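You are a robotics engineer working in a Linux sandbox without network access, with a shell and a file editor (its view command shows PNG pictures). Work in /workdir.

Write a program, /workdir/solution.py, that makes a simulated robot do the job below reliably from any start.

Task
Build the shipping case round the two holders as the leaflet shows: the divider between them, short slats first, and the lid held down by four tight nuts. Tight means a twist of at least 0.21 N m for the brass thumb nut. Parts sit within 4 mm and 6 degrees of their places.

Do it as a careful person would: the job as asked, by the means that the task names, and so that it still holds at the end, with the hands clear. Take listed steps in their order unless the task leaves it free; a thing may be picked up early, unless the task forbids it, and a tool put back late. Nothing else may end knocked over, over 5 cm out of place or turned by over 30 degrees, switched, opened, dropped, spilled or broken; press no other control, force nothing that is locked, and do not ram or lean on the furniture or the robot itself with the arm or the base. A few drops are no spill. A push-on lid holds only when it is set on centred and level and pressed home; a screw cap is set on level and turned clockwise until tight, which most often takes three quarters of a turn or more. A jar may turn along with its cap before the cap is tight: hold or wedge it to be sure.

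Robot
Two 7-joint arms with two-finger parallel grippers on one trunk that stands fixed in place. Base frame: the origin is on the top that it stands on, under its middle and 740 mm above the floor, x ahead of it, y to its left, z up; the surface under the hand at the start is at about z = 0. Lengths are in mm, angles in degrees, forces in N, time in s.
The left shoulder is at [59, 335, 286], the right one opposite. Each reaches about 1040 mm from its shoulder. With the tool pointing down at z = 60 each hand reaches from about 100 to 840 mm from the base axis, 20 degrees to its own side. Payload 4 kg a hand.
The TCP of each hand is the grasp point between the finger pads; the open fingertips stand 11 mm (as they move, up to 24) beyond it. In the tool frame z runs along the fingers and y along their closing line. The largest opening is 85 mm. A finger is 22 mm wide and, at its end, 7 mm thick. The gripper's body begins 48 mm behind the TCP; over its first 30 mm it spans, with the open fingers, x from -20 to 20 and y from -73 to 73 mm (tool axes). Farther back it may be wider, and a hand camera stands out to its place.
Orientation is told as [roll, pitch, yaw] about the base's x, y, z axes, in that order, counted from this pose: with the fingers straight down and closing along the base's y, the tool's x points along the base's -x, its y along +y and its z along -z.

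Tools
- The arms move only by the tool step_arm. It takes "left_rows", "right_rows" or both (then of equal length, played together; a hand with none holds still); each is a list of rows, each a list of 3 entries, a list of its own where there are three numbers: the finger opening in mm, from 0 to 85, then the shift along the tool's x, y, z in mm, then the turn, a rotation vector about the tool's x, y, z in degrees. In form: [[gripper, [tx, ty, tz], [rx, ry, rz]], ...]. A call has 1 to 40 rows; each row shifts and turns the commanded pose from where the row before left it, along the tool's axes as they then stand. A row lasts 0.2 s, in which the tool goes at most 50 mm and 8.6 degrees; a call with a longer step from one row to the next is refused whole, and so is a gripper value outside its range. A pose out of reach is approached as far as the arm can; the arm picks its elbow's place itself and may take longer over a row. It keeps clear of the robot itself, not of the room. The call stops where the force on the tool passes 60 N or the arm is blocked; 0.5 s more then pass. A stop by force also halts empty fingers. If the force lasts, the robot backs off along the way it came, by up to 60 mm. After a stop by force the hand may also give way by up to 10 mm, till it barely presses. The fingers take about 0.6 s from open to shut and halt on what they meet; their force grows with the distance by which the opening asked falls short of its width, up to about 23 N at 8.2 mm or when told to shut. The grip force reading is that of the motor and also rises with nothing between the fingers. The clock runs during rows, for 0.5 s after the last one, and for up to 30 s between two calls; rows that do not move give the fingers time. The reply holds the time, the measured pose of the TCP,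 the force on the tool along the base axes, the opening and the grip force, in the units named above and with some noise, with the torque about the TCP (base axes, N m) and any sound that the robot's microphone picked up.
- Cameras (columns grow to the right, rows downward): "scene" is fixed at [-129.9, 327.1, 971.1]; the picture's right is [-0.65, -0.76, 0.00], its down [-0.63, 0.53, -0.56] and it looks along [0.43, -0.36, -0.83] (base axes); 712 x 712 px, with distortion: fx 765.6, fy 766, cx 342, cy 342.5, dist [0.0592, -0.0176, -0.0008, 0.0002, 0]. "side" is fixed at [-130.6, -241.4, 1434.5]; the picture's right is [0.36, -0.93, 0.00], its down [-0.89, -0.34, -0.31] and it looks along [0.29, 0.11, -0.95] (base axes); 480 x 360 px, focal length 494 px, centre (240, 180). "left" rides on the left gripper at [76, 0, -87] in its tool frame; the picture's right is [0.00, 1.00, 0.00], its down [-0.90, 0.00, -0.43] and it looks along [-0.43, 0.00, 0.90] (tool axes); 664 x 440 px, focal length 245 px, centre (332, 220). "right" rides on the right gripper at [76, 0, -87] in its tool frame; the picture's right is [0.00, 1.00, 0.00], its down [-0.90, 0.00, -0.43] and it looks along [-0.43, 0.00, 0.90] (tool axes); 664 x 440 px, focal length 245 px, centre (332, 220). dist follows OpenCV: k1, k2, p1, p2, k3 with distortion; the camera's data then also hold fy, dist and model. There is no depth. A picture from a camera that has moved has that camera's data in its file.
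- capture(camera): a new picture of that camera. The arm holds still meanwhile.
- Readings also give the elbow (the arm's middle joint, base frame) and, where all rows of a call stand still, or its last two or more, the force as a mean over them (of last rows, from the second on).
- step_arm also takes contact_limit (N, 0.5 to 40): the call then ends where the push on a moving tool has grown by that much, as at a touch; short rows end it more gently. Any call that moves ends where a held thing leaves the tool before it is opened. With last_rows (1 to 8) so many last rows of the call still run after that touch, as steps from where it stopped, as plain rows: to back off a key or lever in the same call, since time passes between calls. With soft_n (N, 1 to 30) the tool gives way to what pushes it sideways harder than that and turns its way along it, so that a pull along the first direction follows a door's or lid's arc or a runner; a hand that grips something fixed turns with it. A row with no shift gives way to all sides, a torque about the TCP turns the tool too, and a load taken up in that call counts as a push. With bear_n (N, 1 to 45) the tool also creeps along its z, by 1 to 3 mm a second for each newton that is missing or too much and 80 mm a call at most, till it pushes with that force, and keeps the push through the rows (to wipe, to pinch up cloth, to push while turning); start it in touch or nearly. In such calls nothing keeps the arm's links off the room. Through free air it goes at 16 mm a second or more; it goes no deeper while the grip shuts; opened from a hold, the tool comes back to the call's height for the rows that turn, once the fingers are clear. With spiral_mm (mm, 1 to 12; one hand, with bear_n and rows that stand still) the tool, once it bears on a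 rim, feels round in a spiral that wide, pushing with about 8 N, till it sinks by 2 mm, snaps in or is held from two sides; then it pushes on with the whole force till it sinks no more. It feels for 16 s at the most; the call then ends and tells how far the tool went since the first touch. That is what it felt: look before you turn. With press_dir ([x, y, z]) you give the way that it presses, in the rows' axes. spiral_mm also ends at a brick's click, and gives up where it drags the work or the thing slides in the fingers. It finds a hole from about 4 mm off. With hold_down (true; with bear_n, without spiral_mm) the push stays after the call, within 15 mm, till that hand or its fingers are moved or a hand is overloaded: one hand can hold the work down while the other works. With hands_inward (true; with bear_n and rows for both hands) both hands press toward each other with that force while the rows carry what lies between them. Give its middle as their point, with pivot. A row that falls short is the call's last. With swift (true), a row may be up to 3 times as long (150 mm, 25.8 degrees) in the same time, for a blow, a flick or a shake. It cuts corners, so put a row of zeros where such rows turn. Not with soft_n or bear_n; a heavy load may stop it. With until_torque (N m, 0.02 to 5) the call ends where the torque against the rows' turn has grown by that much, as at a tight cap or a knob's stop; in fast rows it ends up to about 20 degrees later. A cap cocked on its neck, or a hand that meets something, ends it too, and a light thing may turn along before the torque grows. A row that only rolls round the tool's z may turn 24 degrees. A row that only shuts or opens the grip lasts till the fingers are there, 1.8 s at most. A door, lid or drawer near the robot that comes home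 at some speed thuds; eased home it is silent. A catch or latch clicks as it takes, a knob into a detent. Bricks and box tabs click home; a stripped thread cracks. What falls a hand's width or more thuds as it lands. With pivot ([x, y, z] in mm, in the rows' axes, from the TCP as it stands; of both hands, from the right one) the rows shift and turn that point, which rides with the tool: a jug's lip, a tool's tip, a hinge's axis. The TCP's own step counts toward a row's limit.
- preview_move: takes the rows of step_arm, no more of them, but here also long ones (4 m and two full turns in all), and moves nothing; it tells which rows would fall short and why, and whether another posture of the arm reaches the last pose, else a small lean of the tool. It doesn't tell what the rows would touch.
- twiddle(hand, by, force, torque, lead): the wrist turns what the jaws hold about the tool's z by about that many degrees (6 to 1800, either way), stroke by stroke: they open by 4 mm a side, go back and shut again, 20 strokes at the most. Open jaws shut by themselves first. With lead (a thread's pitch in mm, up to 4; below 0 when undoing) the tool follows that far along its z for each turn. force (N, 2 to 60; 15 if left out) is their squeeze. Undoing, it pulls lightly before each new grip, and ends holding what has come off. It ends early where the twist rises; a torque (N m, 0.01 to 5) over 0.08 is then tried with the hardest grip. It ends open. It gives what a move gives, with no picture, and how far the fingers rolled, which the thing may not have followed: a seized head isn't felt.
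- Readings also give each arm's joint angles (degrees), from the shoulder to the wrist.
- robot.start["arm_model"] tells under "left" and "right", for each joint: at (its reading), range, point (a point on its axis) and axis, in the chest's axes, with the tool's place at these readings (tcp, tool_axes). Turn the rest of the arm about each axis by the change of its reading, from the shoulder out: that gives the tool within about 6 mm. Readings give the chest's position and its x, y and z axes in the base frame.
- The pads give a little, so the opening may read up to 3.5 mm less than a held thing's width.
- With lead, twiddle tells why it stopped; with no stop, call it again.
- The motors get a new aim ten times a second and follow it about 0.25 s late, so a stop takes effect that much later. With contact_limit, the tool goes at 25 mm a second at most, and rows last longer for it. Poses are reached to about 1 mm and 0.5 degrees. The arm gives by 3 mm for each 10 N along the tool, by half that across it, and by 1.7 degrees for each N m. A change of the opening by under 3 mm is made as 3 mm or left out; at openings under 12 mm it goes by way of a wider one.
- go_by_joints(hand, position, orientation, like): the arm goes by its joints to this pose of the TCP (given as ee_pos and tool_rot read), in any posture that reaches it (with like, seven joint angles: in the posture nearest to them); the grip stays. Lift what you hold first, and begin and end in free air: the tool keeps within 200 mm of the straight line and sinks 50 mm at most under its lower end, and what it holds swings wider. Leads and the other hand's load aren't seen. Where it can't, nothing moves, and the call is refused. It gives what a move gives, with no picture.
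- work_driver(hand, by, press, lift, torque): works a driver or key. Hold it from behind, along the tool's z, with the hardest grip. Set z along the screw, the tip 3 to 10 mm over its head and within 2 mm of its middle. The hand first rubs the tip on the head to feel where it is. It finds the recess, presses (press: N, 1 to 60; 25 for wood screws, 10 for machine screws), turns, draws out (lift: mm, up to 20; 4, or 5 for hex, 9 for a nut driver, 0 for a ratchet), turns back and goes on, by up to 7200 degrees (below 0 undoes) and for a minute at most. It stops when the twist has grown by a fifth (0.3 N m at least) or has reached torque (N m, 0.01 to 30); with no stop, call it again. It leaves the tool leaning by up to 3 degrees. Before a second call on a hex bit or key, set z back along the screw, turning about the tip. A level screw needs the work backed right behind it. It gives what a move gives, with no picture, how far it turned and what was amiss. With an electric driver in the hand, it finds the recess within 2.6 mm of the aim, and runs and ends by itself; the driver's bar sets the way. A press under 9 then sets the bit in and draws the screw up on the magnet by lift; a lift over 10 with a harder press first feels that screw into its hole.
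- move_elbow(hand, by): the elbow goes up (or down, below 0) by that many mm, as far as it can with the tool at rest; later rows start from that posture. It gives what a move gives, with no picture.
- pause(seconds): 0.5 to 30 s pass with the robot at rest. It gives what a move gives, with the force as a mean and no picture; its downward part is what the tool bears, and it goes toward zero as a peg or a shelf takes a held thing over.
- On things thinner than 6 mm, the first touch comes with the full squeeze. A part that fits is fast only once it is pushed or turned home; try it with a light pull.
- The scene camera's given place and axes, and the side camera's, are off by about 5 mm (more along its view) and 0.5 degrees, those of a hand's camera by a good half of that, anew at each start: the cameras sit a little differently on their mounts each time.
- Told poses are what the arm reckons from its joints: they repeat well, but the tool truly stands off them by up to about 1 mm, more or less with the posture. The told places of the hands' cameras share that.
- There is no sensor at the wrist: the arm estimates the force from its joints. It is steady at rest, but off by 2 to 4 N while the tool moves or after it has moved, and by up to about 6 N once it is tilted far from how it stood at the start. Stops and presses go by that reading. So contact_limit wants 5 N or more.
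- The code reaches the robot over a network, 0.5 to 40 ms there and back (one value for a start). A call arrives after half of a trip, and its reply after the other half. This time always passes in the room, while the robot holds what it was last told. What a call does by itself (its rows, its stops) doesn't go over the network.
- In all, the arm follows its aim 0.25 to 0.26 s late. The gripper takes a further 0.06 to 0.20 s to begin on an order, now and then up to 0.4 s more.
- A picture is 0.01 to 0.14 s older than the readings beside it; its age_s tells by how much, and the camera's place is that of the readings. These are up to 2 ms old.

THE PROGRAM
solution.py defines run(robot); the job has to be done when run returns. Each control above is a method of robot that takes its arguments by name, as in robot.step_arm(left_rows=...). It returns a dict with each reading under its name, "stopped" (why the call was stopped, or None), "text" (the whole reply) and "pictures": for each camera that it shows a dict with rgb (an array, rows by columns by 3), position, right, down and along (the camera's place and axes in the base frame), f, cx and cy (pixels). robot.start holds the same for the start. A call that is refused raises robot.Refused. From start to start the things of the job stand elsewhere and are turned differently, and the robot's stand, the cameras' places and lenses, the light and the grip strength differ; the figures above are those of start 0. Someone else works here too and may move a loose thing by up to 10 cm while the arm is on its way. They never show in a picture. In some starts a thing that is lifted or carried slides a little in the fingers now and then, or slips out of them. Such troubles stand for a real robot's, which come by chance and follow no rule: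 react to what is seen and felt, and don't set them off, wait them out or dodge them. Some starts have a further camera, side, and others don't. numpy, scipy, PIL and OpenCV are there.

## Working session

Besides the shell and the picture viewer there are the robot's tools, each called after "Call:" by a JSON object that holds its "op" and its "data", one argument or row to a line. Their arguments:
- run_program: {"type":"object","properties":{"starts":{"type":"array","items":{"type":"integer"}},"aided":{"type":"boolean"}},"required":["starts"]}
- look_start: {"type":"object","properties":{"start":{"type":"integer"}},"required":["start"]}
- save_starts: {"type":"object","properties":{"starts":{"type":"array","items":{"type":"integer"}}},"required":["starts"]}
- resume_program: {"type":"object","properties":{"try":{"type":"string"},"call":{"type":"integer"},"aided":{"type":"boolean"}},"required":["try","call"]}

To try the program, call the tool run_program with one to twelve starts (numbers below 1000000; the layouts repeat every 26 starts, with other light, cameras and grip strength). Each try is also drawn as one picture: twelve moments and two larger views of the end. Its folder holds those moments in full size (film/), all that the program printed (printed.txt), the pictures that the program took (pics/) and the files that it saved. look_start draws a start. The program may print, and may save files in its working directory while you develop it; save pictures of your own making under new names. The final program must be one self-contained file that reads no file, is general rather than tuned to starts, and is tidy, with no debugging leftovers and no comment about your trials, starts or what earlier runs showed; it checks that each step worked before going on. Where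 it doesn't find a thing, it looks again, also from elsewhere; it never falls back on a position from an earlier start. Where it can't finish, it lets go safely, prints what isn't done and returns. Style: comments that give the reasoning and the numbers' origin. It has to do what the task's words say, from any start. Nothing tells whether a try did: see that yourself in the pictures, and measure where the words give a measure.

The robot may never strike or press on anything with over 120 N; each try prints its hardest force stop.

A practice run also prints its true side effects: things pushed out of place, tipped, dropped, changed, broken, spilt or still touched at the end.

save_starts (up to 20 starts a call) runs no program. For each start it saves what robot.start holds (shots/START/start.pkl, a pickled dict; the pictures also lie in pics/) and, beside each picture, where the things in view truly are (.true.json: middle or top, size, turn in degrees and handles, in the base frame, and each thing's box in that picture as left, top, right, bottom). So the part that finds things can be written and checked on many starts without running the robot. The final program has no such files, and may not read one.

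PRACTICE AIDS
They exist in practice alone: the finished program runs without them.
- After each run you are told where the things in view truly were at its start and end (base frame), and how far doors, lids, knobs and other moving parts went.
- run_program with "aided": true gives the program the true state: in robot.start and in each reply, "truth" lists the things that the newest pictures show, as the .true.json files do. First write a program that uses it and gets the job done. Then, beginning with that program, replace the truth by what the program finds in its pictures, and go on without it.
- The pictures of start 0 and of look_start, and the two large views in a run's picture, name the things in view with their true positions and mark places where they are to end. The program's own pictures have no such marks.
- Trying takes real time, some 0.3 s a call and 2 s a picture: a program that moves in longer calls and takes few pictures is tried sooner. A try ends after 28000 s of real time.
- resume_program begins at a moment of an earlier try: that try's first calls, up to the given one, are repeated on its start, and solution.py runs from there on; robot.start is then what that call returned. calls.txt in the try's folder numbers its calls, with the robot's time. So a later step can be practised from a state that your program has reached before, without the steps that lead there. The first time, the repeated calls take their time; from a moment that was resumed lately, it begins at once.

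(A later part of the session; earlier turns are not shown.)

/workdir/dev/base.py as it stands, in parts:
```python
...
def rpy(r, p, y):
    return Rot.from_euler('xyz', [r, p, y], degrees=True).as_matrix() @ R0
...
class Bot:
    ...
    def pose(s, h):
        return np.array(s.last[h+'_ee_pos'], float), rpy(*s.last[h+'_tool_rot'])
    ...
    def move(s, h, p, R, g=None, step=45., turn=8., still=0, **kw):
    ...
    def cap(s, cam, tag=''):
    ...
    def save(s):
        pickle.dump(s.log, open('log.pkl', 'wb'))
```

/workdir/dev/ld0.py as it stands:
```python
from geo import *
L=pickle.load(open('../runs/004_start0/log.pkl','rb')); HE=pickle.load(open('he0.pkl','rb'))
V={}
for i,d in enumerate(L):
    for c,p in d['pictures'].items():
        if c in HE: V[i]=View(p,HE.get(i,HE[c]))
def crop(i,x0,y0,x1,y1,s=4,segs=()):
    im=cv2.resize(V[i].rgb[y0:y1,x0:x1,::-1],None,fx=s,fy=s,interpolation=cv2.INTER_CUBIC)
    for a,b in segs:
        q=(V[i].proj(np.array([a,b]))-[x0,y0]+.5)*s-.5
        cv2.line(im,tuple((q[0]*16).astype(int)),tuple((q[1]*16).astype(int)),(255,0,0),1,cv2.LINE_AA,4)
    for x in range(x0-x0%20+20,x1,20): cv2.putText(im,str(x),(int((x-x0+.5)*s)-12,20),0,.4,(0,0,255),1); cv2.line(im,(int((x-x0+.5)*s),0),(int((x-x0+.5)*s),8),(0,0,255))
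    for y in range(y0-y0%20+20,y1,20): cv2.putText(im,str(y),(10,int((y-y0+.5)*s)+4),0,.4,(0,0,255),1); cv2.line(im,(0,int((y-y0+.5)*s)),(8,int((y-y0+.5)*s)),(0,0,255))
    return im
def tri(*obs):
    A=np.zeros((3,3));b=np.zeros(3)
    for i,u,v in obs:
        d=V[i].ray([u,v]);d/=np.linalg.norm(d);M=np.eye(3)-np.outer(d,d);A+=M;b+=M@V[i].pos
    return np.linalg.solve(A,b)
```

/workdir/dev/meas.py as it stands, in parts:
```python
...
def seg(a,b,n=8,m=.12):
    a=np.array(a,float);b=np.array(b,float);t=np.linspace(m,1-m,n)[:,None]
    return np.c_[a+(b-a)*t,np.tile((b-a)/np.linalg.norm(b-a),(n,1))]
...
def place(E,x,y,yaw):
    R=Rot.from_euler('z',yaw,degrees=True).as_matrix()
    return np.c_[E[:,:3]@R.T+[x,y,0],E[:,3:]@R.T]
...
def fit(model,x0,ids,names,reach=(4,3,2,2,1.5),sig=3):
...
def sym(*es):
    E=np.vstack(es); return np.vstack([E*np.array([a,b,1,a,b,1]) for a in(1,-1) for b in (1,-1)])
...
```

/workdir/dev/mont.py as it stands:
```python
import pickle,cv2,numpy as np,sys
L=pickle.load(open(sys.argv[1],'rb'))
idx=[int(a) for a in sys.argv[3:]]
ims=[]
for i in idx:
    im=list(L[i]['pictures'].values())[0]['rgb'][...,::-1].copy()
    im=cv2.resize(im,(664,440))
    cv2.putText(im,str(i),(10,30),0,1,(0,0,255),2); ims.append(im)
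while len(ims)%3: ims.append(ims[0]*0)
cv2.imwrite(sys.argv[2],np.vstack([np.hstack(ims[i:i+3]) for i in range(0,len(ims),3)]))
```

View /workdir/tmp/a.jpg

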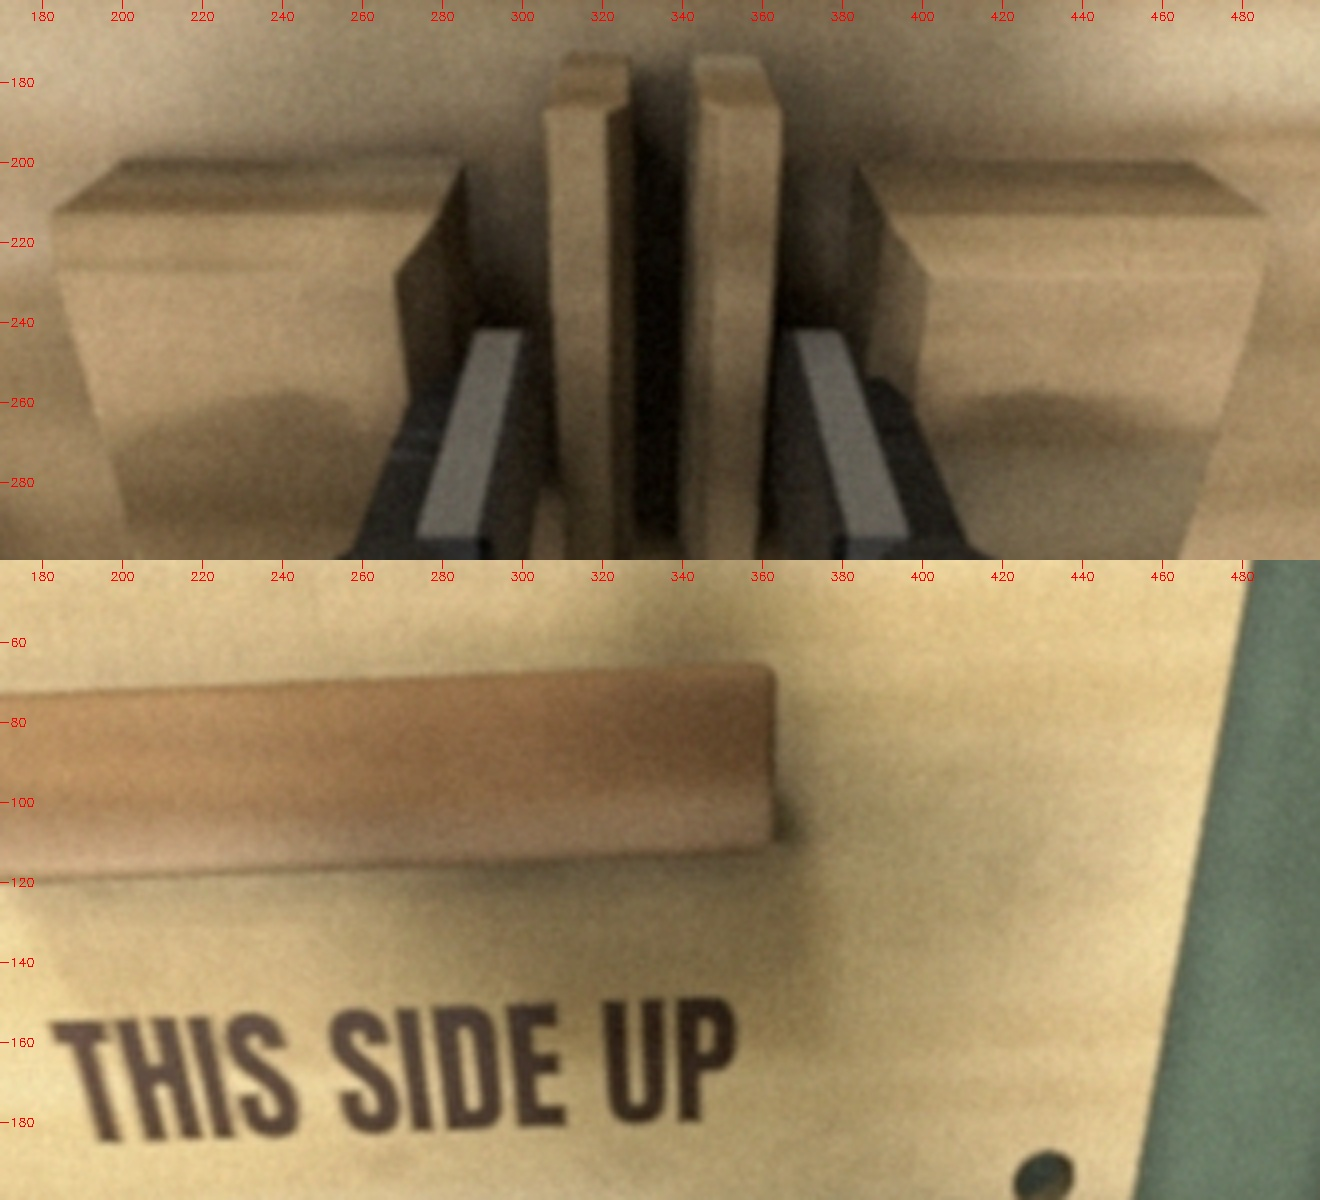

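```bash
cd /workdir/dev && cat > meas2.py <<'EOF'
from meas import *
c=np.array([405,-110,0])
for n,a,b in [('blk top',(270,138),(268,227.5)),('blk top',(400,137),(402.5,228)),('blk sh',(280,126),(276,212)),('blk sh',(391,125),(392.5,213)),('blk sh',(188,126.5),(182.5,212)),('blk sh',(484,125),(486.5,213)),('foot',(286,125),(285,199.5)),('foot',(384,124),(384.5,200)),('rail',(307,93),(306,186.5)),('rail',(321,93),(321,188)),('rail',(349,92),(349,188)),('rail',(363,92),(364,186)),('rail in',(326,94),(326,185.5)),('rail in',(343.5,93),(344,185.5))]:
    print(n,(tri((10,)+a,(11,)+b)-c).round(1))
fit(lambda x,v:place(sym(seg([x[3],0,x[5]],[x[3],x[4],x[5]]),seg([0,x[4],x[5]],[x[3],x[4],x[5]])),*x[:3]),[220.5,-140.5,-.3,77,118,7.6],[0,1,2,3,4,6,17,18,21],'x y yaw hx hy z')
print(V[18].onz([[332,100]],7))
def rect(hx,hy,z): return sym(seg([hx,0,z],[hx,hy,z],4),seg([0,hy,z],[hx,hy,z],8))
def rect2(hx,hy,z): return sym(seg([hx,0,z],[hx,hy,z],8),seg([0,hy,z],[hx,hy,z],2))
fit(lambda x,v:place(rect(x[3],x[4],x[5]),*x[:3]),[467,181,-104,50,3,146],[36,37,38,39,31,32,33,34,35],'x y yaw hx hy z',reach=(2,2,1.5))
for z in (28,32,36): fit(lambda x,v:place(rect2(x[3],x[4],x[5]),*x[:3]),[227.5,-99.5,1.9,9,50,z],[0,1,2,3,4,6,17,18,19,20,21],'x y yaw hx hy z',reach=(2,2,1.5))
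Rz=Rot.from_euler('z',-104,degrees=True).as_matrix(); c=np.array([467,181,0])
print([((V[38].onz(u,z)-c)@Rz).round(1) for z in (20,25,30,35) for u in([313,151],[348,151],[313,215])])
print([((V[36].onz(u,z)-c)@Rz).round(1) for z in (20,25,30,35) for u in([319,153],[378,167])])
a=crop(18,230,30,450,200,4); b=crop(21,400,0,620,170,4)
cv2.imwrite('../tmp/a.jpg',np.hstack([a,b]))
EOF
python3 meas2.py
```

```text
blk top [-21.9 -29.   35.8]
blk top [-22.2  28.6  36.6]
blk sh [-26.4 -25.9  29.4]
blk sh [-26.7  25.4  30.7]
blk sh [-26.4 -67.8  29.6]
blk sh [-26.4  67.8  29.9]
foot [-25.2 -25.8  10.4]
foot [-25.6  25.8  11.7]
rail [-39.6 -12.   33.3]
rail [-39.6  -5.9  35. ]
rail [-39.9   5.5  35.8]
rail [-39.9  11.7  33.3]
rail in [-39.3  -4.   30.8]
rail in [-39.6   3.5  31.7]
{'x': 219.98, 'y': -140.71, 'yaw': -0.3, 'hx': 76.76, 'hy': 117.75, 'z': 7.73} n 464 med 0.06
[[ 176.04631736 -109.57220465    7.        ]]
{'x': 466.81, 'y': 181.02, 'yaw': -103.93, 'hx': 49.87, 'hy': 2.87, 'z': 145.29} n 347 med 0.08
{'x': 228.69, 'y': -100.74, 'yaw': 2.0, 'hx': 8.94, 'hy': 48.94, 'z': 26.9} n 163 med 0.61
{'x': 227.88, 'y': -100.53, 'yaw': 0.93, 'hx': 8.76, 'hy': 48.13, 'z': 33.9} n 146 med 0.45
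{'x': 227.49, 'y': -98.91, 'yaw': 1.49, 'hx': 9.02, 'hy': 50.35, 'z': 34.84} n 132 med 0.52
[array([33.6, 16.9, 20. ]), array([ 33.6, -17.7,  20. ]), array([-36.1,  19.1,  20. ]), array([34.5, 16.5, 25. ]), array([ 34.5, -17.4,  25. ]), array([-33.8,  18.7,  25. ]), array([35.4, 16.2, 30. ]), array([ 35.4, -17. ,  30. ]), array([-31.5,  18.3,  30. ]), array([36.3, 15.8, 35. ]), array([ 36.3, -16.7,  35. ]), array([-29.2,  17.9,  35. ])]
[array([-36.1,  15.3,  20. ]), array([35. , 16.2, 20. ]), array([-36.1,  16.3,  25. ]), array([33.8, 17.1, 25. ]), array([-36.1,  17.3,  30. ]), array([32.5, 18.1, 30. ]), array([-36.1,  18.2,  35. ]), array([31.3, 19. , 35. ])]
```

```bash
cd /workdir && grep -E "^(right|left) to" runs/004_start0/printed.txt | sed -E 's/F \[.*stop/stop/; s/real.*//' | cut -c1-200 | head -40
```

```text
left to [400. 450. 330.] [ 0.  0. 30.] -> [400.0, 449.8, 329.7] [-0.2, 0.1, 30.1] stop None t 2.1 q [-48.7, 9.5, -34.2, 93.6, 5.2, 78.5, 163.8] 
right to [ 330. -110.  280.] [0. 0. 0.] -> [329.6, -110.4, 280.0] [0.0, -0.1, 0.0] stop None t 4.0 q [-18.8, 27.1, -82.9, 102.2, 27.9, 75.9, 109.5] 
right to [ 330. -110.  280.] [  0.   0. -45.] -> [330.0, -109.6, 279.7] [-0.3, -0.1, -44.8] stop None t 6.2 q [-13.8, 19.2, -68.8, 101.9, 18.8, 72.1, 75.3] 
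right to [ 330. -110.  280.] [  0.   0. -90.] -> [330.9, -110.4, 279.7] [-0.1, 0.1, -90.2] stop None t 8.3 q [-7.0, 14.3, -56.2, 102.2, 12.5, 70.2, 37.2] 
right to [ 330. -110.  280.] [   0.    0. -135.] -> [329.0, -109.3, 280.0] [-0.2, 0.0, -134.9] stop None t 10.5 q [0.3, 11.7, -46.1, 102.5, 8.8, 69.5, -3.8] 
right to [ 330. -110.  280.] [   0.    0. -180.] -> [330.5, -110.5, 280.3] [0.0, 0.1, 179.9] stop None t 12.6 q [6.8, 10.3, -37.6, 102.7, 6.8, 69.2, -46.6] 
right to [ 330. -110.  280.] [  0.   0. -90.] -> [329.5, -109.4, 279.8] [0.0, -0.2, -90.0] stop None t 16.0 q [-7.1, 14.6, -57.0, 102.2, 13.1, 70.3, 36.4] 
right to [ 330. -110.  280.] [ 0. 25.  0.] -> [330.5, -110.5, 279.6] [0.3, 24.9, 0.0] stop None t 19.3 q [-12.2, 44.5, -77.7, 86.9, 20.6, 93.5, 113.8] 
right to [ 405. -110.  240.] [ 0. 25.  0.] -> [404.7, -110.3, 239.9] [-0.1, 25.2, 0.1] stop None t 20.7 q [-7.8, 52.5, -71.8, 76.6, 27.4, 96.9, 119.5] 
right to [ 405. -110.  240.] [0. 0. 0.] -> [404.8, -109.8, 240.4] [0.3, 0.0, 0.2] stop None t 22.4 q [-13.6, 37.2, -75.3, 97.1, 37.0, 75.2, 111.4] 
right to [ 405. -110.  100.] [0. 0. 0.] -> [405.0, -110.2, 99.5] [-0.1, -0.2, -0.2] stop None t 24.1 q [-6.6, 47.4, -63.0, 109.3, 51.4, 57.4, 99.4] 
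right to [ 440. -110.   70.] [0. 0. 0.] -> [439.9, -110.6, 70.1] [-0.2, 0.0, -0.2] stop None t 25.5 q [-5.6, 52.3, -59.4, 104.9, 54.5, 57.0, 102.0] 
right to [ 405. -110.   50.] [0. 0. 0.] -> [405.2, -110.2, 50.9] [0.1, 0.4, 0.3] stop None t 26.6 q [-4.0, 51.9, -57.7, 111.2, 57.1, 51.9, 96.2] 
right to [ 405. -110.  240.] [0. 0. 0.] -> [403.7, -109.4, 239.0] [0.1, -0.5, -0.2] stop None t 28.6 q [-13.4, 37.0, -75.3, 97.6, 37.4, 74.8, 110.3] 
right to [ 390. -215.  240.] [0. 0. 0.] -> [389.9, -215.0, 240.2] [0.0, 0.2, -0.2] stop None t 30.1 q [-36.4, 34.5, -84.9, 106.8, 35.9, 73.4, 120.6] 
right to [ 390. -215.  190.] [0. 0. 0.] -> [390.6, -215.0, 190.6] [0.0, 0.2, 0.3] stop None t 31.4 q [-32.8, 37.7, -79.5, 112.2, 40.9, 66.4, 117.0] 
right to [ 390. -215.  240.] [0. 0. 0.] -> [389.1, -215.1, 239.4] [0.1, -0.1, 0.0] stop None t 32.8 q [-36.7, 34.2, -84.9, 107.3, 35.8, 72.9, 120.9] 
right to [ 300. -215.  240.] [0. 0. 0.] -> [300.3, -214.7, 239.5] [-0.3, 0.0, 0.1] stop None t 34.1 q [-48.4, 27.1, -98.9, 119.2, 29.1, 68.3, 116.7] 
right to [ 320. -110.  260.] [0. 0. 0.] -> [320.7, -109.8, 260.9] [0.0, -0.2, 0.1] stop None t 35.7 q [-17.8, 26.8, -81.4, 105.8, 28.1, 72.0, 108.1] 
right to [ 250. -110.  260.] [0. 0. 0.] -> [249.5, -109.8, 259.7] [0.1, 0.2, -0.2] stop None t 37.0 q [-23.1, 20.1, -90.2, 113.2, 21.5, 68.3, 104.4] 
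right to [240. -60.  80.] [0. 0. 0.] -> [240.2, -60.8, 80.7] [0.1, 0.2, -0.2] stop None t 39.0 q [17.9, 36.8, -53.3, 125.8, 47.2, 40.5, 75.4] 
right to [240. -60. 260.] [0. 0. 0.] -> [239.6, -58.8, 260.0] [0.1, -0.3, 0.1] stop None t 40.7 q [-4.2, 20.7, -78.4, 108.4, 22.1, 68.6, 98.2] 
right to [ 407. -343.  260.] [ 0. 25.  0.] -> [407.3, -343.6, 260.1] [-0.1, 25.2, -0.2] stop None t 43.3 q [-39.6, 48.3, -76.3, 84.4, 31.6, 103.7, 141.8] 
right to [ 430. -343.  210.] [ 0. 25.  0.] -> [429.7, -342.5, 210.8] [-0.1, 24.7, 0.2] stop None t 44.6 q [-37.0, 53.0, -73.0, 85.0, 35.8, 99.1, 141.8] 
right to [ 407. -343.  260.] [  0.   0. -90.] -> [407.8, -342.9, 260.0] [0.3, 0.0, -90.0] stop None t 48.0 q [-51.5, 17.6, -62.3, 105.1, 17.0, 67.2, 73.6] 
right to [ 407. -300.  220.] [  0.   0. -90.] -> [406.3, -300.2, 219.7] [-0.5, -0.1, -90.0] stop None t 49.3 q [-40.4, 21.3, -59.1, 109.4, 20.7, 61.4, 62.7] 
right to [ 407. -380.  220.] [  0.   0. -90.] -> [407.3, -380.2, 220.1] [-0.1, 0.2, -90.0] stop None t 50.6 q [-54.4, 21.9, -60.4, 109.2, 21.5, 61.4, 75.3] 
right to [ 407. -380.  260.] [0. 0. 0.] -> [407.5, -380.1, 259.6] [0.0, -0.2, -0.3] stop None t 54.0 q [-65.0, 35.3, -88.9, 104.5, 36.4, 77.5, 147.1] 
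right to [ 370. -480.  260.] [0. 0. 0.] -> [369.5, -480.0, 260.3] [-0.3, 0.0, 0.3] stop None t 55.5 q [-83.0, 39.6, -94.8, 105.4, 40.3, 81.3, 159.6] 
right to [ 350. -480.   60.] [0. 0. 0.] -> [349.6, -479.4, 59.7] [0.2, 0.1, 0.2] stop None t 57.5 q [-72.4, 53.0, -70.5, 126.2, 66.2, 55.1, 140.5] 
right to [ 350. -480.   60.] [ 0. 20.  0.] -> [350.6, -480.3, 60.7] [-0.2, 19.8, -0.3] stop None t 59.0 q [-59.0, 58.5, -64.3, 109.0, 52.5, 75.4, 149.0] 
right to [ 350. -480.  260.] [0. 0. 0.] -> [350.5, -480.6, 259.8] [0.0, 0.3, 0.0] stop None t 61.0 q [-87.3, 37.7, -95.9, 107.8, 38.2, 79.8, 161.7] 
right to [ 400. -450.  330.] [  0.   0. -30.] -> [400.1, -449.8, 330.4] [0.1, 0.1, -30.1] stop None t 62.3 q [-76.4, 27.6, -85.7, 92.8, 27.5, 85.5, 138.8] 
left to [400. 300. 250.] [0. 0. 0.] -> [399.9, 299.8, 250.0] [0.1, 0.0, -0.3] stop None t 64.0 q [-32.5, 12.6, -44.7, 107.5, 10.0, 63.8, 164.3] 
left to [400. 300. 250.] [ 0.  0. 45.] -> [399.9, 299.9, 249.7] [0.2, 0.0, 45.2] stop None t 66.2 q [-25.8, 11.3, -36.2, 107.6, 7.6, 63.6, 121.5] 
left to [400. 300. 250.] [ 0.  0. 90.] -> [400.1, 300.1, 250.2] [-0.1, 0.1, 89.9] stop None t 68.3 q [-20.2, 10.2, -29.1, 107.9, 5.5, 63.2, 79.2] 
left to [400. 300. 250.] [  0.   0. 135.] -> [400.0, 300.2, 250.2] [0.1, 0.0, 135.0] stop None t 70.5 q [-14.7, 9.7, -22.5, 107.9, 4.0, 63.3, 35.6] 
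left to [400. 300. 250.] [  0.   0. 180.] -> [400.1, 300.6, 250.7] [-0.1, 0.1, -180.0] stop None t 72.6 q [-9.4, 9.1, -16.4, 108.1, 3.0, 63.2, -8.1] 
left to [467. 200. 220.] [  0.   0. 180.] -> [466.9, 199.2, 219.7] [-0.1, 0.0, 180.0] stop None t 74.2 q [2.7, 22.7, -21.0, 96.8, 9.1, 62.2, -26.4] 
left to [467. 200. 220.] [ 0.  0. 90.] -> [467.5, 201.1, 219.8] [0.1, 0.2, 90.2] stop None t 77.5 q [-11.2, 26.8, -41.5, 96.3, 19.1, 64.3, 54.2] 
```

```bash
cd /workdir && cat dev/base.py > solution.py; cat >> solution.py <<'EOF'

def run(robot):
    b = Bot(robot)
    h='left'
    def raw(rows, **kw):
        b.last = L = robot.step_arm(**{h+'_rows': rows}, **kw)
        print('  raw', L[h+'_ee_pos'], L[h+'_tool_rot'], L[h+'_ft_force'], L[h+'_grip_width'], L['stopped'], L['time'])
    b.move('right', [400, -450, 330], rpy(0,0,-60))
    b.move(h, [467,181,230], rpy(0,0,76))
    for i in range(3): raw([[85,[0,0,0],[0,0,0]]])
    for i in range(6): raw([[85,[0.3,0,0],[0,0,0]]])
    for i in range(4): raw([[85,[-0.3,0,0],[0,0,0.1]]])
    for i in range(2): raw([[85,[0,5,0],[0,0,0]]]); raw([[85,[0,-5,0],[0,0,0]]])
    print(robot.preview_move(left_rows=[[85,[0,0,300],[0,0,0]],[85,[300,0,0],[0,0,170]]]))
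    L = b.last = robot.go_by_joints(hand=h, position=[300,400,260], orientation=[0,0,170], like=[15,5,0,120,0,55,20]); print(L['text'])
    L = b.last = robot.go_by_joints(hand=h, position=[467,181,230], orientation=[0,0,76], like=[20,20,0,100,0,60,80]); print(L['text'])
    b.move(h, [467,181,220], rpy(0,0,76), g=40)
    b.move(h, [466.9,181,146], rpy(0,0,76), g=40, step=20)
    b.cap(h)
    b.move(h, [466.9,181,146], rpy(0,0,76), g=0); print(b.last['text'])
    b.cap(h)
    b.move(h, [466.9,181,190], rpy(0,0,76), step=10)
    b.cap(h)
    b.move(h, [466.9,181,360], rpy(0,0,76))
    b.move(h, [405,-110,360], rpy(0,0,0))
    b.cap(h)
    b.move(h, [405,-110,185], rpy(0,0,0))
    b.cap(h)
    b.move(h, [405,-110,145], rpy(0,0,0), step=5, contact_limit=8); print(b.last['text'])
    b.cap(h)
    b.move(h, b.pose(h)[0], rpy(0,0,0), g=30)
    b.move(h, [405,-110,300], rpy(0,0,0))
    b.cap(h)
    b.move(h, [400,350,300], rpy(0,0,60))
    h='right'
    a=np.radians(5.8); c=np.array([407,-343,0])+np.array([np.sin(a),-np.cos(a),0])*35
    R=rpy(0,0,5.8-180)@Rot.from_euler('x',3.8,degrees=True).as_matrix()
    b.move(h, c+[0,0,260], rpy(0,0,-120), g=35)
    b.move(h, c+[0,0,230], R, g=35); b.cap(h)
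    b.move(h, c+[0,0,140], R, step=15); b.cap(h)
    b.move(h, c+[0,0,140], R, g=0); b.cap(h)
    b.move(h, c+[0,0,190], R, step=10); b.cap(h)
    print(robot.pause(seconds=1)['text'])
    b.move(h, c+[0,0,360], R); b.cap(h)
    R=rpy(0,0,-180)@Rot.from_euler('x',3.8,degrees=True).as_matrix()
    c=np.array([405,-110-47-35,0])
    b.move(h, c+[0,0,360], R); b.cap(h)
    b.move(h, c+[0,0,185], R); b.cap(h)
    b.move(h, c+[0,0,145], R, step=5, contact_limit=8); b.cap(h)
    b.move(h, b.pose(h)[0], R, g=25)
    b.move(h, c+[0,0,260], R); b.cap(h)
    b.cap('scene')
    b.save()
EOF
```

```text
(no output)
```

Call:
{"op": "run_program", "data": {
  "starts": [0]
}}

```text
start 0: the program ran to its end; ended at 63 s after 62 calls; force stops 0; side effects: none; picture: runs/005_start0/film.png
truly, at the start (base frame, mm): case floor middle [405.0, -110.0, 99.0], turned -90.0 degrees; short slat middle [205.0, -292.0, 14.0], turned -1.0 degrees; short slat middle [253.0, -347.0, 14.0], turned -5.0 degrees; long slat middle [268.0, 67.0, 14.0], turned 3.0 degrees; long slat middle [286.0, 114.0, 14.0], turned 4.0 degrees; short slat middle [203.0, -402.0, 14.0], turned 2.0 degrees; short slat middle [236.0, -457.0, 14.0], turned 0.0 degrees; long slat middle [287.0, 173.0, 14.0], turned 3.0 degrees; long slat middle [267.0, 223.0, 14.0], turned -5.0 degrees; short slat middle [251.0, -497.0, 14.0], turned -3.0 degrees; short slat middle [219.0, -556.0, 14.0], turned 4.0 degrees; long slat middle [286.0, 276.0, 14.0], turned 3.0 degrees; long slat middle [319.0, 362.0, 14.0], turned 21.0 degrees; waxed holder middle [407.0, -343.0, 79.0], turned -84.0 degrees; waxed holder middle [484.0, -476.0, 79.0], turned -85.0 degrees; card divider middle [467.0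, 181.0, 76.0], turned -104.0 degrees
truly, at the end (base frame, mm): case floor middle [405.0, -110.0, 99.0], turned -90.0 degrees; short slat middle [205.0, -292.0, 14.0], turned -1.0 degrees; short slat middle [253.0, -347.0, 14.0], turned -5.0 degrees; long slat middle [268.0, 67.0, 14.0], turned 3.0 degrees; long slat middle [286.0, 114.0, 14.0], turned 4.0 degrees; short slat middle [203.0, -402.0, 14.0], turned 2.0 degrees; short slat middle [236.0, -457.0, 14.0], turned 0.0 degrees; long slat middle [287.0, 173.0, 14.0], turned 3.0 degrees; long slat middle [267.0, 223.0, 14.0], turned -5.0 degrees; short slat middle [251.0, -497.0, 14.0], turned -3.0 degrees; short slat middle [219.0, -556.0, 14.0], turned 4.0 degrees; long slat middle [286.0, 276.0, 14.0], turned 3.0 degrees; long slat middle [319.0, 362.0, 14.0], turned 21.0 degrees; waxed holder middle [406.0, -157.0, 91.0], turned -90.0 degrees; waxed holder middle [484.0, -476.0, 79.0], turned -85.0 degrees; card divider middle [405.0, -110.0, 82.0], turned -180.0 degrees
left_moment: [0.14, -0.17, -0.04]
left_grip_width: 30.1
left_gripper_force: 0.0
left_joint angles: [-3.5, 5.6, -0.1, 101.7, 0.2, 72.6, 123.3]
left_elbow: [101.0, 338.1, 705.0]
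right_ee_pos: [411.3, -377.7, 190.1]
right_tool_rot: [-3.7, 0.0, -174.1]
right_ft_force: [0.3, 0.5, 0.6]
right_mean force: [0.29, 0.48, 0.62]
right_moment: [-0.13, 0.01, 0.0]
right_grip_width: 7.7
right_gripper_force: 22.9
right_joint angles: [-44.2, 20.9, -43.2, 111.3, 12.9, 54.4, 1.1]
right_elbow: [159.9, -436.9, 680.0]
chest position: [-0.0, -0.1, 285.9]
chest axes: [[1.0, 0.0, 0.0], [0.0, 1.0, 0.0], [0.0, 0.0, 1.0]]
right to [ 410.5 -377.8  360. ] [  -3.8    0.  -174.2] -> [410.4, -377.6, 360.0] [-3.8, -0.1, -174.5] F [-1.5, -0.5, 0.6] M [-0.08, -0.34, -0.08] w 7.7 22.5 stop None t 54.0 q [-50.5, 10.5, -47.4, 88.8, 3.9, 84.7, 8.6] real 2.3 []
cap right  11 real 0.8 ['stopped', 'text', 'taken', 'pictures']
right to [ 405. -192.  360.] [ -3.8   0.  180. ] -> [405.3, -192.6, 359.5] [-3.9, 0.0, -180.0] F [0.3, -0.1, 0.5] M [-0.13, 0.04, -0.02] w 7.7 22.9 stop None t 56.2 q [-24.9, 12.8, -54.3, 88.1, 7.0, 82.6, -29.3] real 4.7 []
cap right  12 real 0.6 ['stopped', 'text', 'taken', 'pictures']
right to [ 405. -192.  185.] [ -3.8   0.  180. ] -> [403.9, -192.2, 184.3] [-3.7, 0.0, -179.9] F [-1.0, -0.6, -0.5] M [-0.01, -0.21, 0.1] w 7.7 22.7 stop None t 57.6 q [-17.4, 23.6, -48.3, 111.2, 18.0, 52.2, -38.9] real 2.2 []
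cap right  13 real 0.5 ['stopped', 'text', 'taken', 'pictures']
right to [ 405. -192.  145.] [ -3.8   0.  180. ] -> [405.4, -192.9, 151.8] [-3.7, 0.0, -179.9] F [0.1, -0.9, 1.7] M [-0.08, 0.1, -0.01] w 7.7 22.7 stop stopped in row 8 (right hand): the force on the tool changed by as much as was asked; the commanded pose now lies on the row's line, as far along as the tool got t 59.9 q [-14.7, 26.6, -45.1, 114.0, 21.1, 46.7, -41.4] real 4.2 []
cap right  14 real 0.9 ['stopped', 'text', 'taken', 'pictures']
right to [ 405.4 -192.9  151.8] [ -3.8   0.  180. ] -> [404.4, -191.9, 151.9] [-3.7, 0.0, -179.9] F [0.4, -0.5, 1.5] M [-0.02, 0.07, 0.0] w 25.0 0.2 stop None t 61.9 q [-14.6, 26.6, -45.1, 114.1, 21.1, 46.6, -41.5] real 3.8 []
right to [ 405. -192.  260.] [ -3.8   0.  180. ] -> [405.0, -192.2, 260.7] [-3.7, 0.2, -179.9] F [-0.6, -1.4, 2.7] M [0.15, -0.06, 0.0] w 25.0 0.1 stop None t 63.0 q [-21.0, 16.7, -50.4, 102.6, 10.6, 65.0, -32.2] real 1.5 []
cap right  15 real 0.5 ['stopped', 'text', 'taken', 'pictures']
cap scene  16 real 0.9 ['stopped', 'text', 'taken', 'pictures']
```

```bash
cd /workdir && grep -vE "^(cap|right_|chest|left_(mom|elb|ft|grip))" runs/005_start0/printed.txt | sed -E 's/real.*//' | cut -c1-420 | head -62;  python3 dev/mont.py runs/005_start0/log.pkl tmp/a.jpg 1 3 4 7 10 12 13 15 16
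```

```text
right to [ 400. -450.  330.] [  0.   0. -60.] -> [399.4, -450.2, 329.6] [0.0, -0.2, -59.9] F [-1.1, -0.7, 2.0] M [0.18, -0.29, 0.04] w 85.1 0.1 stop None t 2.2 q [-76.1, 24.1, -81.0, 93.2, 24.1, 83.4, 113.1] 
left to [467. 181. 230.] [ 0.  0. 76.] -> [467.3, 181.2, 230.6] [-0.1, 0.1, 76.1] F [0.0, 0.3, -1.1] M [-0.16, -0.08, 0.03] w 85.1 0.0 stop None t 4.7 q [-0.1, 23.7, -28.4, 94.5, 12.2, 64.7, 72.5] 
  raw [467.2, 181.2, 231.0] [-0.2, 0.1, 75.9] [-0.2, 0.0, -1.1] 85.1 None 5.4
  raw [467.2, 181.1, 231.0] [-0.2, 0.1, 75.9] [-0.1, -0.1, -1.1] 85.1 None 6.1
  raw [467.2, 181.1, 231.0] [-0.2, 0.1, 75.9] [-0.1, -0.1, -1.0] 85.1 None 6.8
  raw [467.2, 181.1, 231.0] [-0.2, 0.1, 75.9] [-0.3, -0.1, -1.2] 85.1 None 7.6
  raw [466.4, 180.4, 230.7] [-0.2, 0.1, 75.9] [0.0, 0.2, -1.2] 85.1 None 8.3
  raw [466.5, 180.5, 230.9] [-0.2, 0.1, 75.9] [0.0, 0.1, -1.3] 85.1 None 9.0
  raw [466.5, 180.5, 230.8] [-0.2, 0.1, 75.9] [0.0, -0.1, -1.3] 85.1 None 9.7
  raw [466.4, 178.7, 230.6] [-0.2, 0.1, 75.9] [-0.1, -0.1, -1.1] 85.1 None 10.4
  raw [466.4, 178.9, 230.5] [-0.2, 0.1, 75.9] [-0.1, -0.1, -1.3] 85.1 None 11.2
  raw [466.4, 178.9, 230.6] [-0.2, 0.1, 75.9] [-0.1, 0.0, -1.2] 85.1 None 11.9
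  raw [466.4, 180.3, 230.6] [-0.2, 0.1, 76.0] [0.1, -0.2, -1.4] 85.1 None 12.6
  raw [466.6, 179.4, 230.5] [-0.2, 0.1, 75.9] [-0.2, 0.1, -1.1] 85.1 None 13.3
  raw [467.0, 180.5, 230.5] [-0.2, 0.1, 76.0] [-0.5, -0.1, -1.3] 85.1 None 14.1
  raw [462.2, 181.6, 230.3] [-0.2, 0.1, 75.5] [-0.6, -0.1, -0.8] 85.1 None 14.8
  raw [466.6, 180.6, 230.1] [-0.1, 0.1, 75.4] [-0.3, 0.3, -1.2] 85.1 None 15.5
  raw [461.8, 182.2, 230.9] [-0.2, 0.1, 75.5] [-0.6, 0.3, -1.2] 85.1 None 16.2
  raw [466.7, 180.9, 230.5] [-0.1, 0.1, 75.5] [-0.7, -0.6, -1.5] 85.1 None 16.9
{'stopped': None, 'text': 'every row is in reach', 'every row is in reach': '', 'pictures': {}}
time: 20.1
left_ee_pos: [299.5, 399.7, 260.2]
left_tool_rot: [0.0, 0.1, 170.0]
left_joint angles: [-1.9, -5.2, 13.4, 120.6, 1.3, 64.4, 24.7]
time: 23.7
left_ee_pos: [466.6, 181.3, 229.5]
left_tool_rot: [-0.2, 0.0, 76.2]
left_joint angles: [18.1, 21.0, -2.6, 95.4, 1.1, 63.4, 82.8]
left to [467. 181. 220.] [ 0.  0. 76.] -> [467.3, 180.8, 220.6] [0.3, -0.2, 75.7] F [-0.4, -0.6, -0.9] M [0.1, -0.06, -0.02] w 39.7 0.1 stop None t 24.9 q [18.1, 22.0, -2.7, 95.7, 1.3, 62.7, 83.1] 
left to [466.9 181.  146. ] [ 0.  0. 76.] -> [467.0, 180.7, 145.3] [0.0, 0.0, 76.3] F [-0.6, -0.1, -1.1] M [0.03, -0.12, 0.03] w 39.7 0.1 stop None t 26.3 q [17.9, 27.6, -3.0, 102.9, 1.8, 49.6, 82.1] 
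left to [466.9 181.  146. ] [ 0.  0. 76.] -> [467.2, 180.8, 146.5] [0.0, 0.0, 75.8] F [-0.3, 0.0, -1.0] M [0.0, -0.01, 0.02] w 6.1 21.3 stop None t 27.0 q [17.7, 27.5, -3.1, 102.8, 1.9, 49.7, 82.5] 
time: 27.0
left_ee_pos: [467.2, 180.8, 146.5]
left_tool_rot: [0.0, 0.0, 75.8]
left_joint angles: [17.7, 27.5, -3.1, 102.8, 1.9, 49.7, 82.5]
left joints allow a turn about the tool's z of: [150.0, -320.0]
left to [466.9 181.  190. ] [ 0.  0. 76.] -> [466.2, 181.4, 190.2] [0.0, 0.0, 75.8] F [-0.4, -1.2, -1.4] M [0.3, -0.04, -0.14] w 6.1 22.0 stop None t 28.6 q [17.3, 23.8, -3.6, 99.3, 1.7, 56.9, 82.7] 
left to [466.9 181.  360. ] [ 0.  0. 76.] -> [466.7, 181.6, 359.5] [-0.1, 0.3, 76.1] F [-1.9, -0.8, -0.5] M [0.11, -0.28, -0.03] w 6.1 21.5 stop None t 29.9 q [16.4, 16.6, -4.7, 77.2, 1.1, 86.2, 83.0] 
left to [ 405. -110.  360.] [0. 0. 0.] -> [405.8, -110.4, 359.9] [-0.1, -0.1, 0.1] F [-1.4, -1.0, -0.6] M [0.16, -0.2, -0.03] w 6.1 21.0 stop None t 32.7 q [43.1, 37.7, -22.1, 45.4, 13.5, 98.6, 121.0] 
left to [ 405. -110.  185.] [0. 0. 0.] -> [404.8, -109.4, 185.0] [0.2, 0.2, 0.2] F [-0.7, -0.6, -0.6] M [0.09, -0.14, -0.13] w 6.1 21.3 stop None t 34.0 q [41.0, 41.4, -20.5, 71.6, 14.3, 69.7, 118.0] 
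left to [ 405. -110.  145.] [0. 0. 0.] -> [404.9, -110.2, 151.5] [0.0, -0.2, -0.4] F [-1.4, -0.2, 0.3] M [0.13, -0.21, 0.07] w 6.1 22.2 stop stopped in row 9 (left hand): the force on the tool changed by as much as was asked; the commanded pose now lies on the row's line, as far along as the tool got t 36.6 q [41.0, 43.2, -20.4, 74.9, 15.5, 64.5, 117.4] 
time: 36.6
left_ee_pos: [404.9, -110.2, 151.5]
left_tool_rot: [0.0, -0.2, -0.4]
left_joint angles: [41.0, 43.2, -20.4, 74.9, 15.5, 64.5, 117.4]
left joints allow a turn about the tool's z of: [80.0, -340.0]
stopped in row 9 (left hand): the force on the tool changed by as much as was asked; the commanded pose now lies on the row's line, as far along as the tool got
left to [ 404.9 -110.2  151.5] [0. 0. 0.] -> [404.9, -110.2, 151.5] [0.0, -0.2, 0.2] F [-1.4, -0.6, -0.3] M [0.12, -0.26, 0.02] w 30.1 0.1 stop None t 37.9 q [41.1, 43.2, -20.3, 74.9, 15.4, 64.5, 116.9] 
left to [ 405. -110.  300.] [0. 0. 0.] -> [404.8, -110.1, 300.2] [-0.2, 0.4, 0.1] F [-0.9, 0.1, -1.0] M [-0.1, -0.04, -0.04] w 30.1 0.1 stop None t 39.2 q [41.2, 37.6, -22.8, 56.9, 13.3, 87.8, 119.9] 
left to [400. 350. 300.] [ 0.  0. 60.] -> [401.1, 349.9, 301.4] [0.0, -0.2, 60.0] F [-0.9, -1.1, -1.1] M [0.17, -0.19, -0.05] w 30.1 0.0 stop None t 42.1 q [-3.5, 5.6, -0.1, 101.7, 0.2, 72.6, 123.4] 
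right to [ 410.5 -377.8  260. ] [   0.    0. -120.] -> [410.5, -377.5, 259.9] [-0.2, -0.3, -120.0] F [1.0, -0.9, 3.8] M [0.14, 0.09, 0.05] w 35.5 0.1 stop None t 44.2 q [-53.6, 17.9, -58.6, 103.8, 16.6, 67.9, 49.8] 
right to [ 410.5 -377.8  230. ] [  -3.8    0.  -174.2] -> [411.0, -378.3, 230.0] [-4.1, 0.4, -174.3] F [1.2, -0.4, 2.8] M [0.03, 0.08, 0.03] w 35.5 0.0 stop None t 46.2 q [-47.2, 17.1, -45.0, 107.4, 9.1, 60.9, 4.8] 
right to [ 410.5 -377.8  140. ] [  -3.8    0.  -174.2] -> [410.1, -377.1, 139.9] [-3.8, 0.0, -174.1] F [0.6, -1.2, 2.5] M [0.06, 0.01, 0.03] w 35.5 0.0 stop None t 48.1 q [-41.1, 26.1, -40.3, 116.1, 18.0, 45.6, -3.3] 
right to [ 410.5 -377.8  140. ] [  -3.8    0.  -174.2] -> [410.7, -378.9, 140.0] [-3.8, 0.0, -174.1] F [0.9, -0.4, 2.4] M [-0.05, 0.01, 0.01] w 7.7 23.1 stop None t 49.4 q [-41.3, 26.1, -40.3, 115.9, 18.0, 45.7, -3.0] 
right to [ 410.5 -377.8  190. ] [  -3.8    0.  -174.2] -> [411.2, -377.8, 190.4] [-3.7, 0.0, -174.1] F [0.5, 0.4, 0.5] M [-0.13, 0.03, 0.0] w 7.7 22.8 stop None t 51.1 q [-44.2, 20.9, -43.2, 111.3, 12.9, 54.5, 1.2] 
time: 52.6
left_ee_pos: [401.1, 349.7, 301.3]
left_tool_rot: [0.0, -0.2, 60.0]
left_mean force: [-0.73, -0.53, -1.09]
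left_joint angles: [-3.5, 5.6, -0.1, 101.7, 0.2, 72.6, 123.3]
right to [ 410.5 -377.8  360. ] [  -3.8    0.  -174.2] -> [410.4, -377.6, 360.0] [-3.8, -0.1, -174.5] F [-1.5, -0.5, 0.6] M [-0.08, -0.34, -0.08] w 7.7 22.5 stop None t 54.0 q [-50.5, 10.5, -47.4, 88.8, 3.9, 84.7, 8.6] 
right to [ 405. -192.  360.] [ -3.8   0.  180. ] -> [405.3, -192.6, 359.5] [-3.9, 0.0, -180.0] F [0.3, -0.1, 0.5] M [-0.13, 0.04, -0.02] w 7.7 22.9 stop None t 56.2 q [-24.9, 12.8, -54.3, 88.1, 7.0, 82.6, -29.3] 
```

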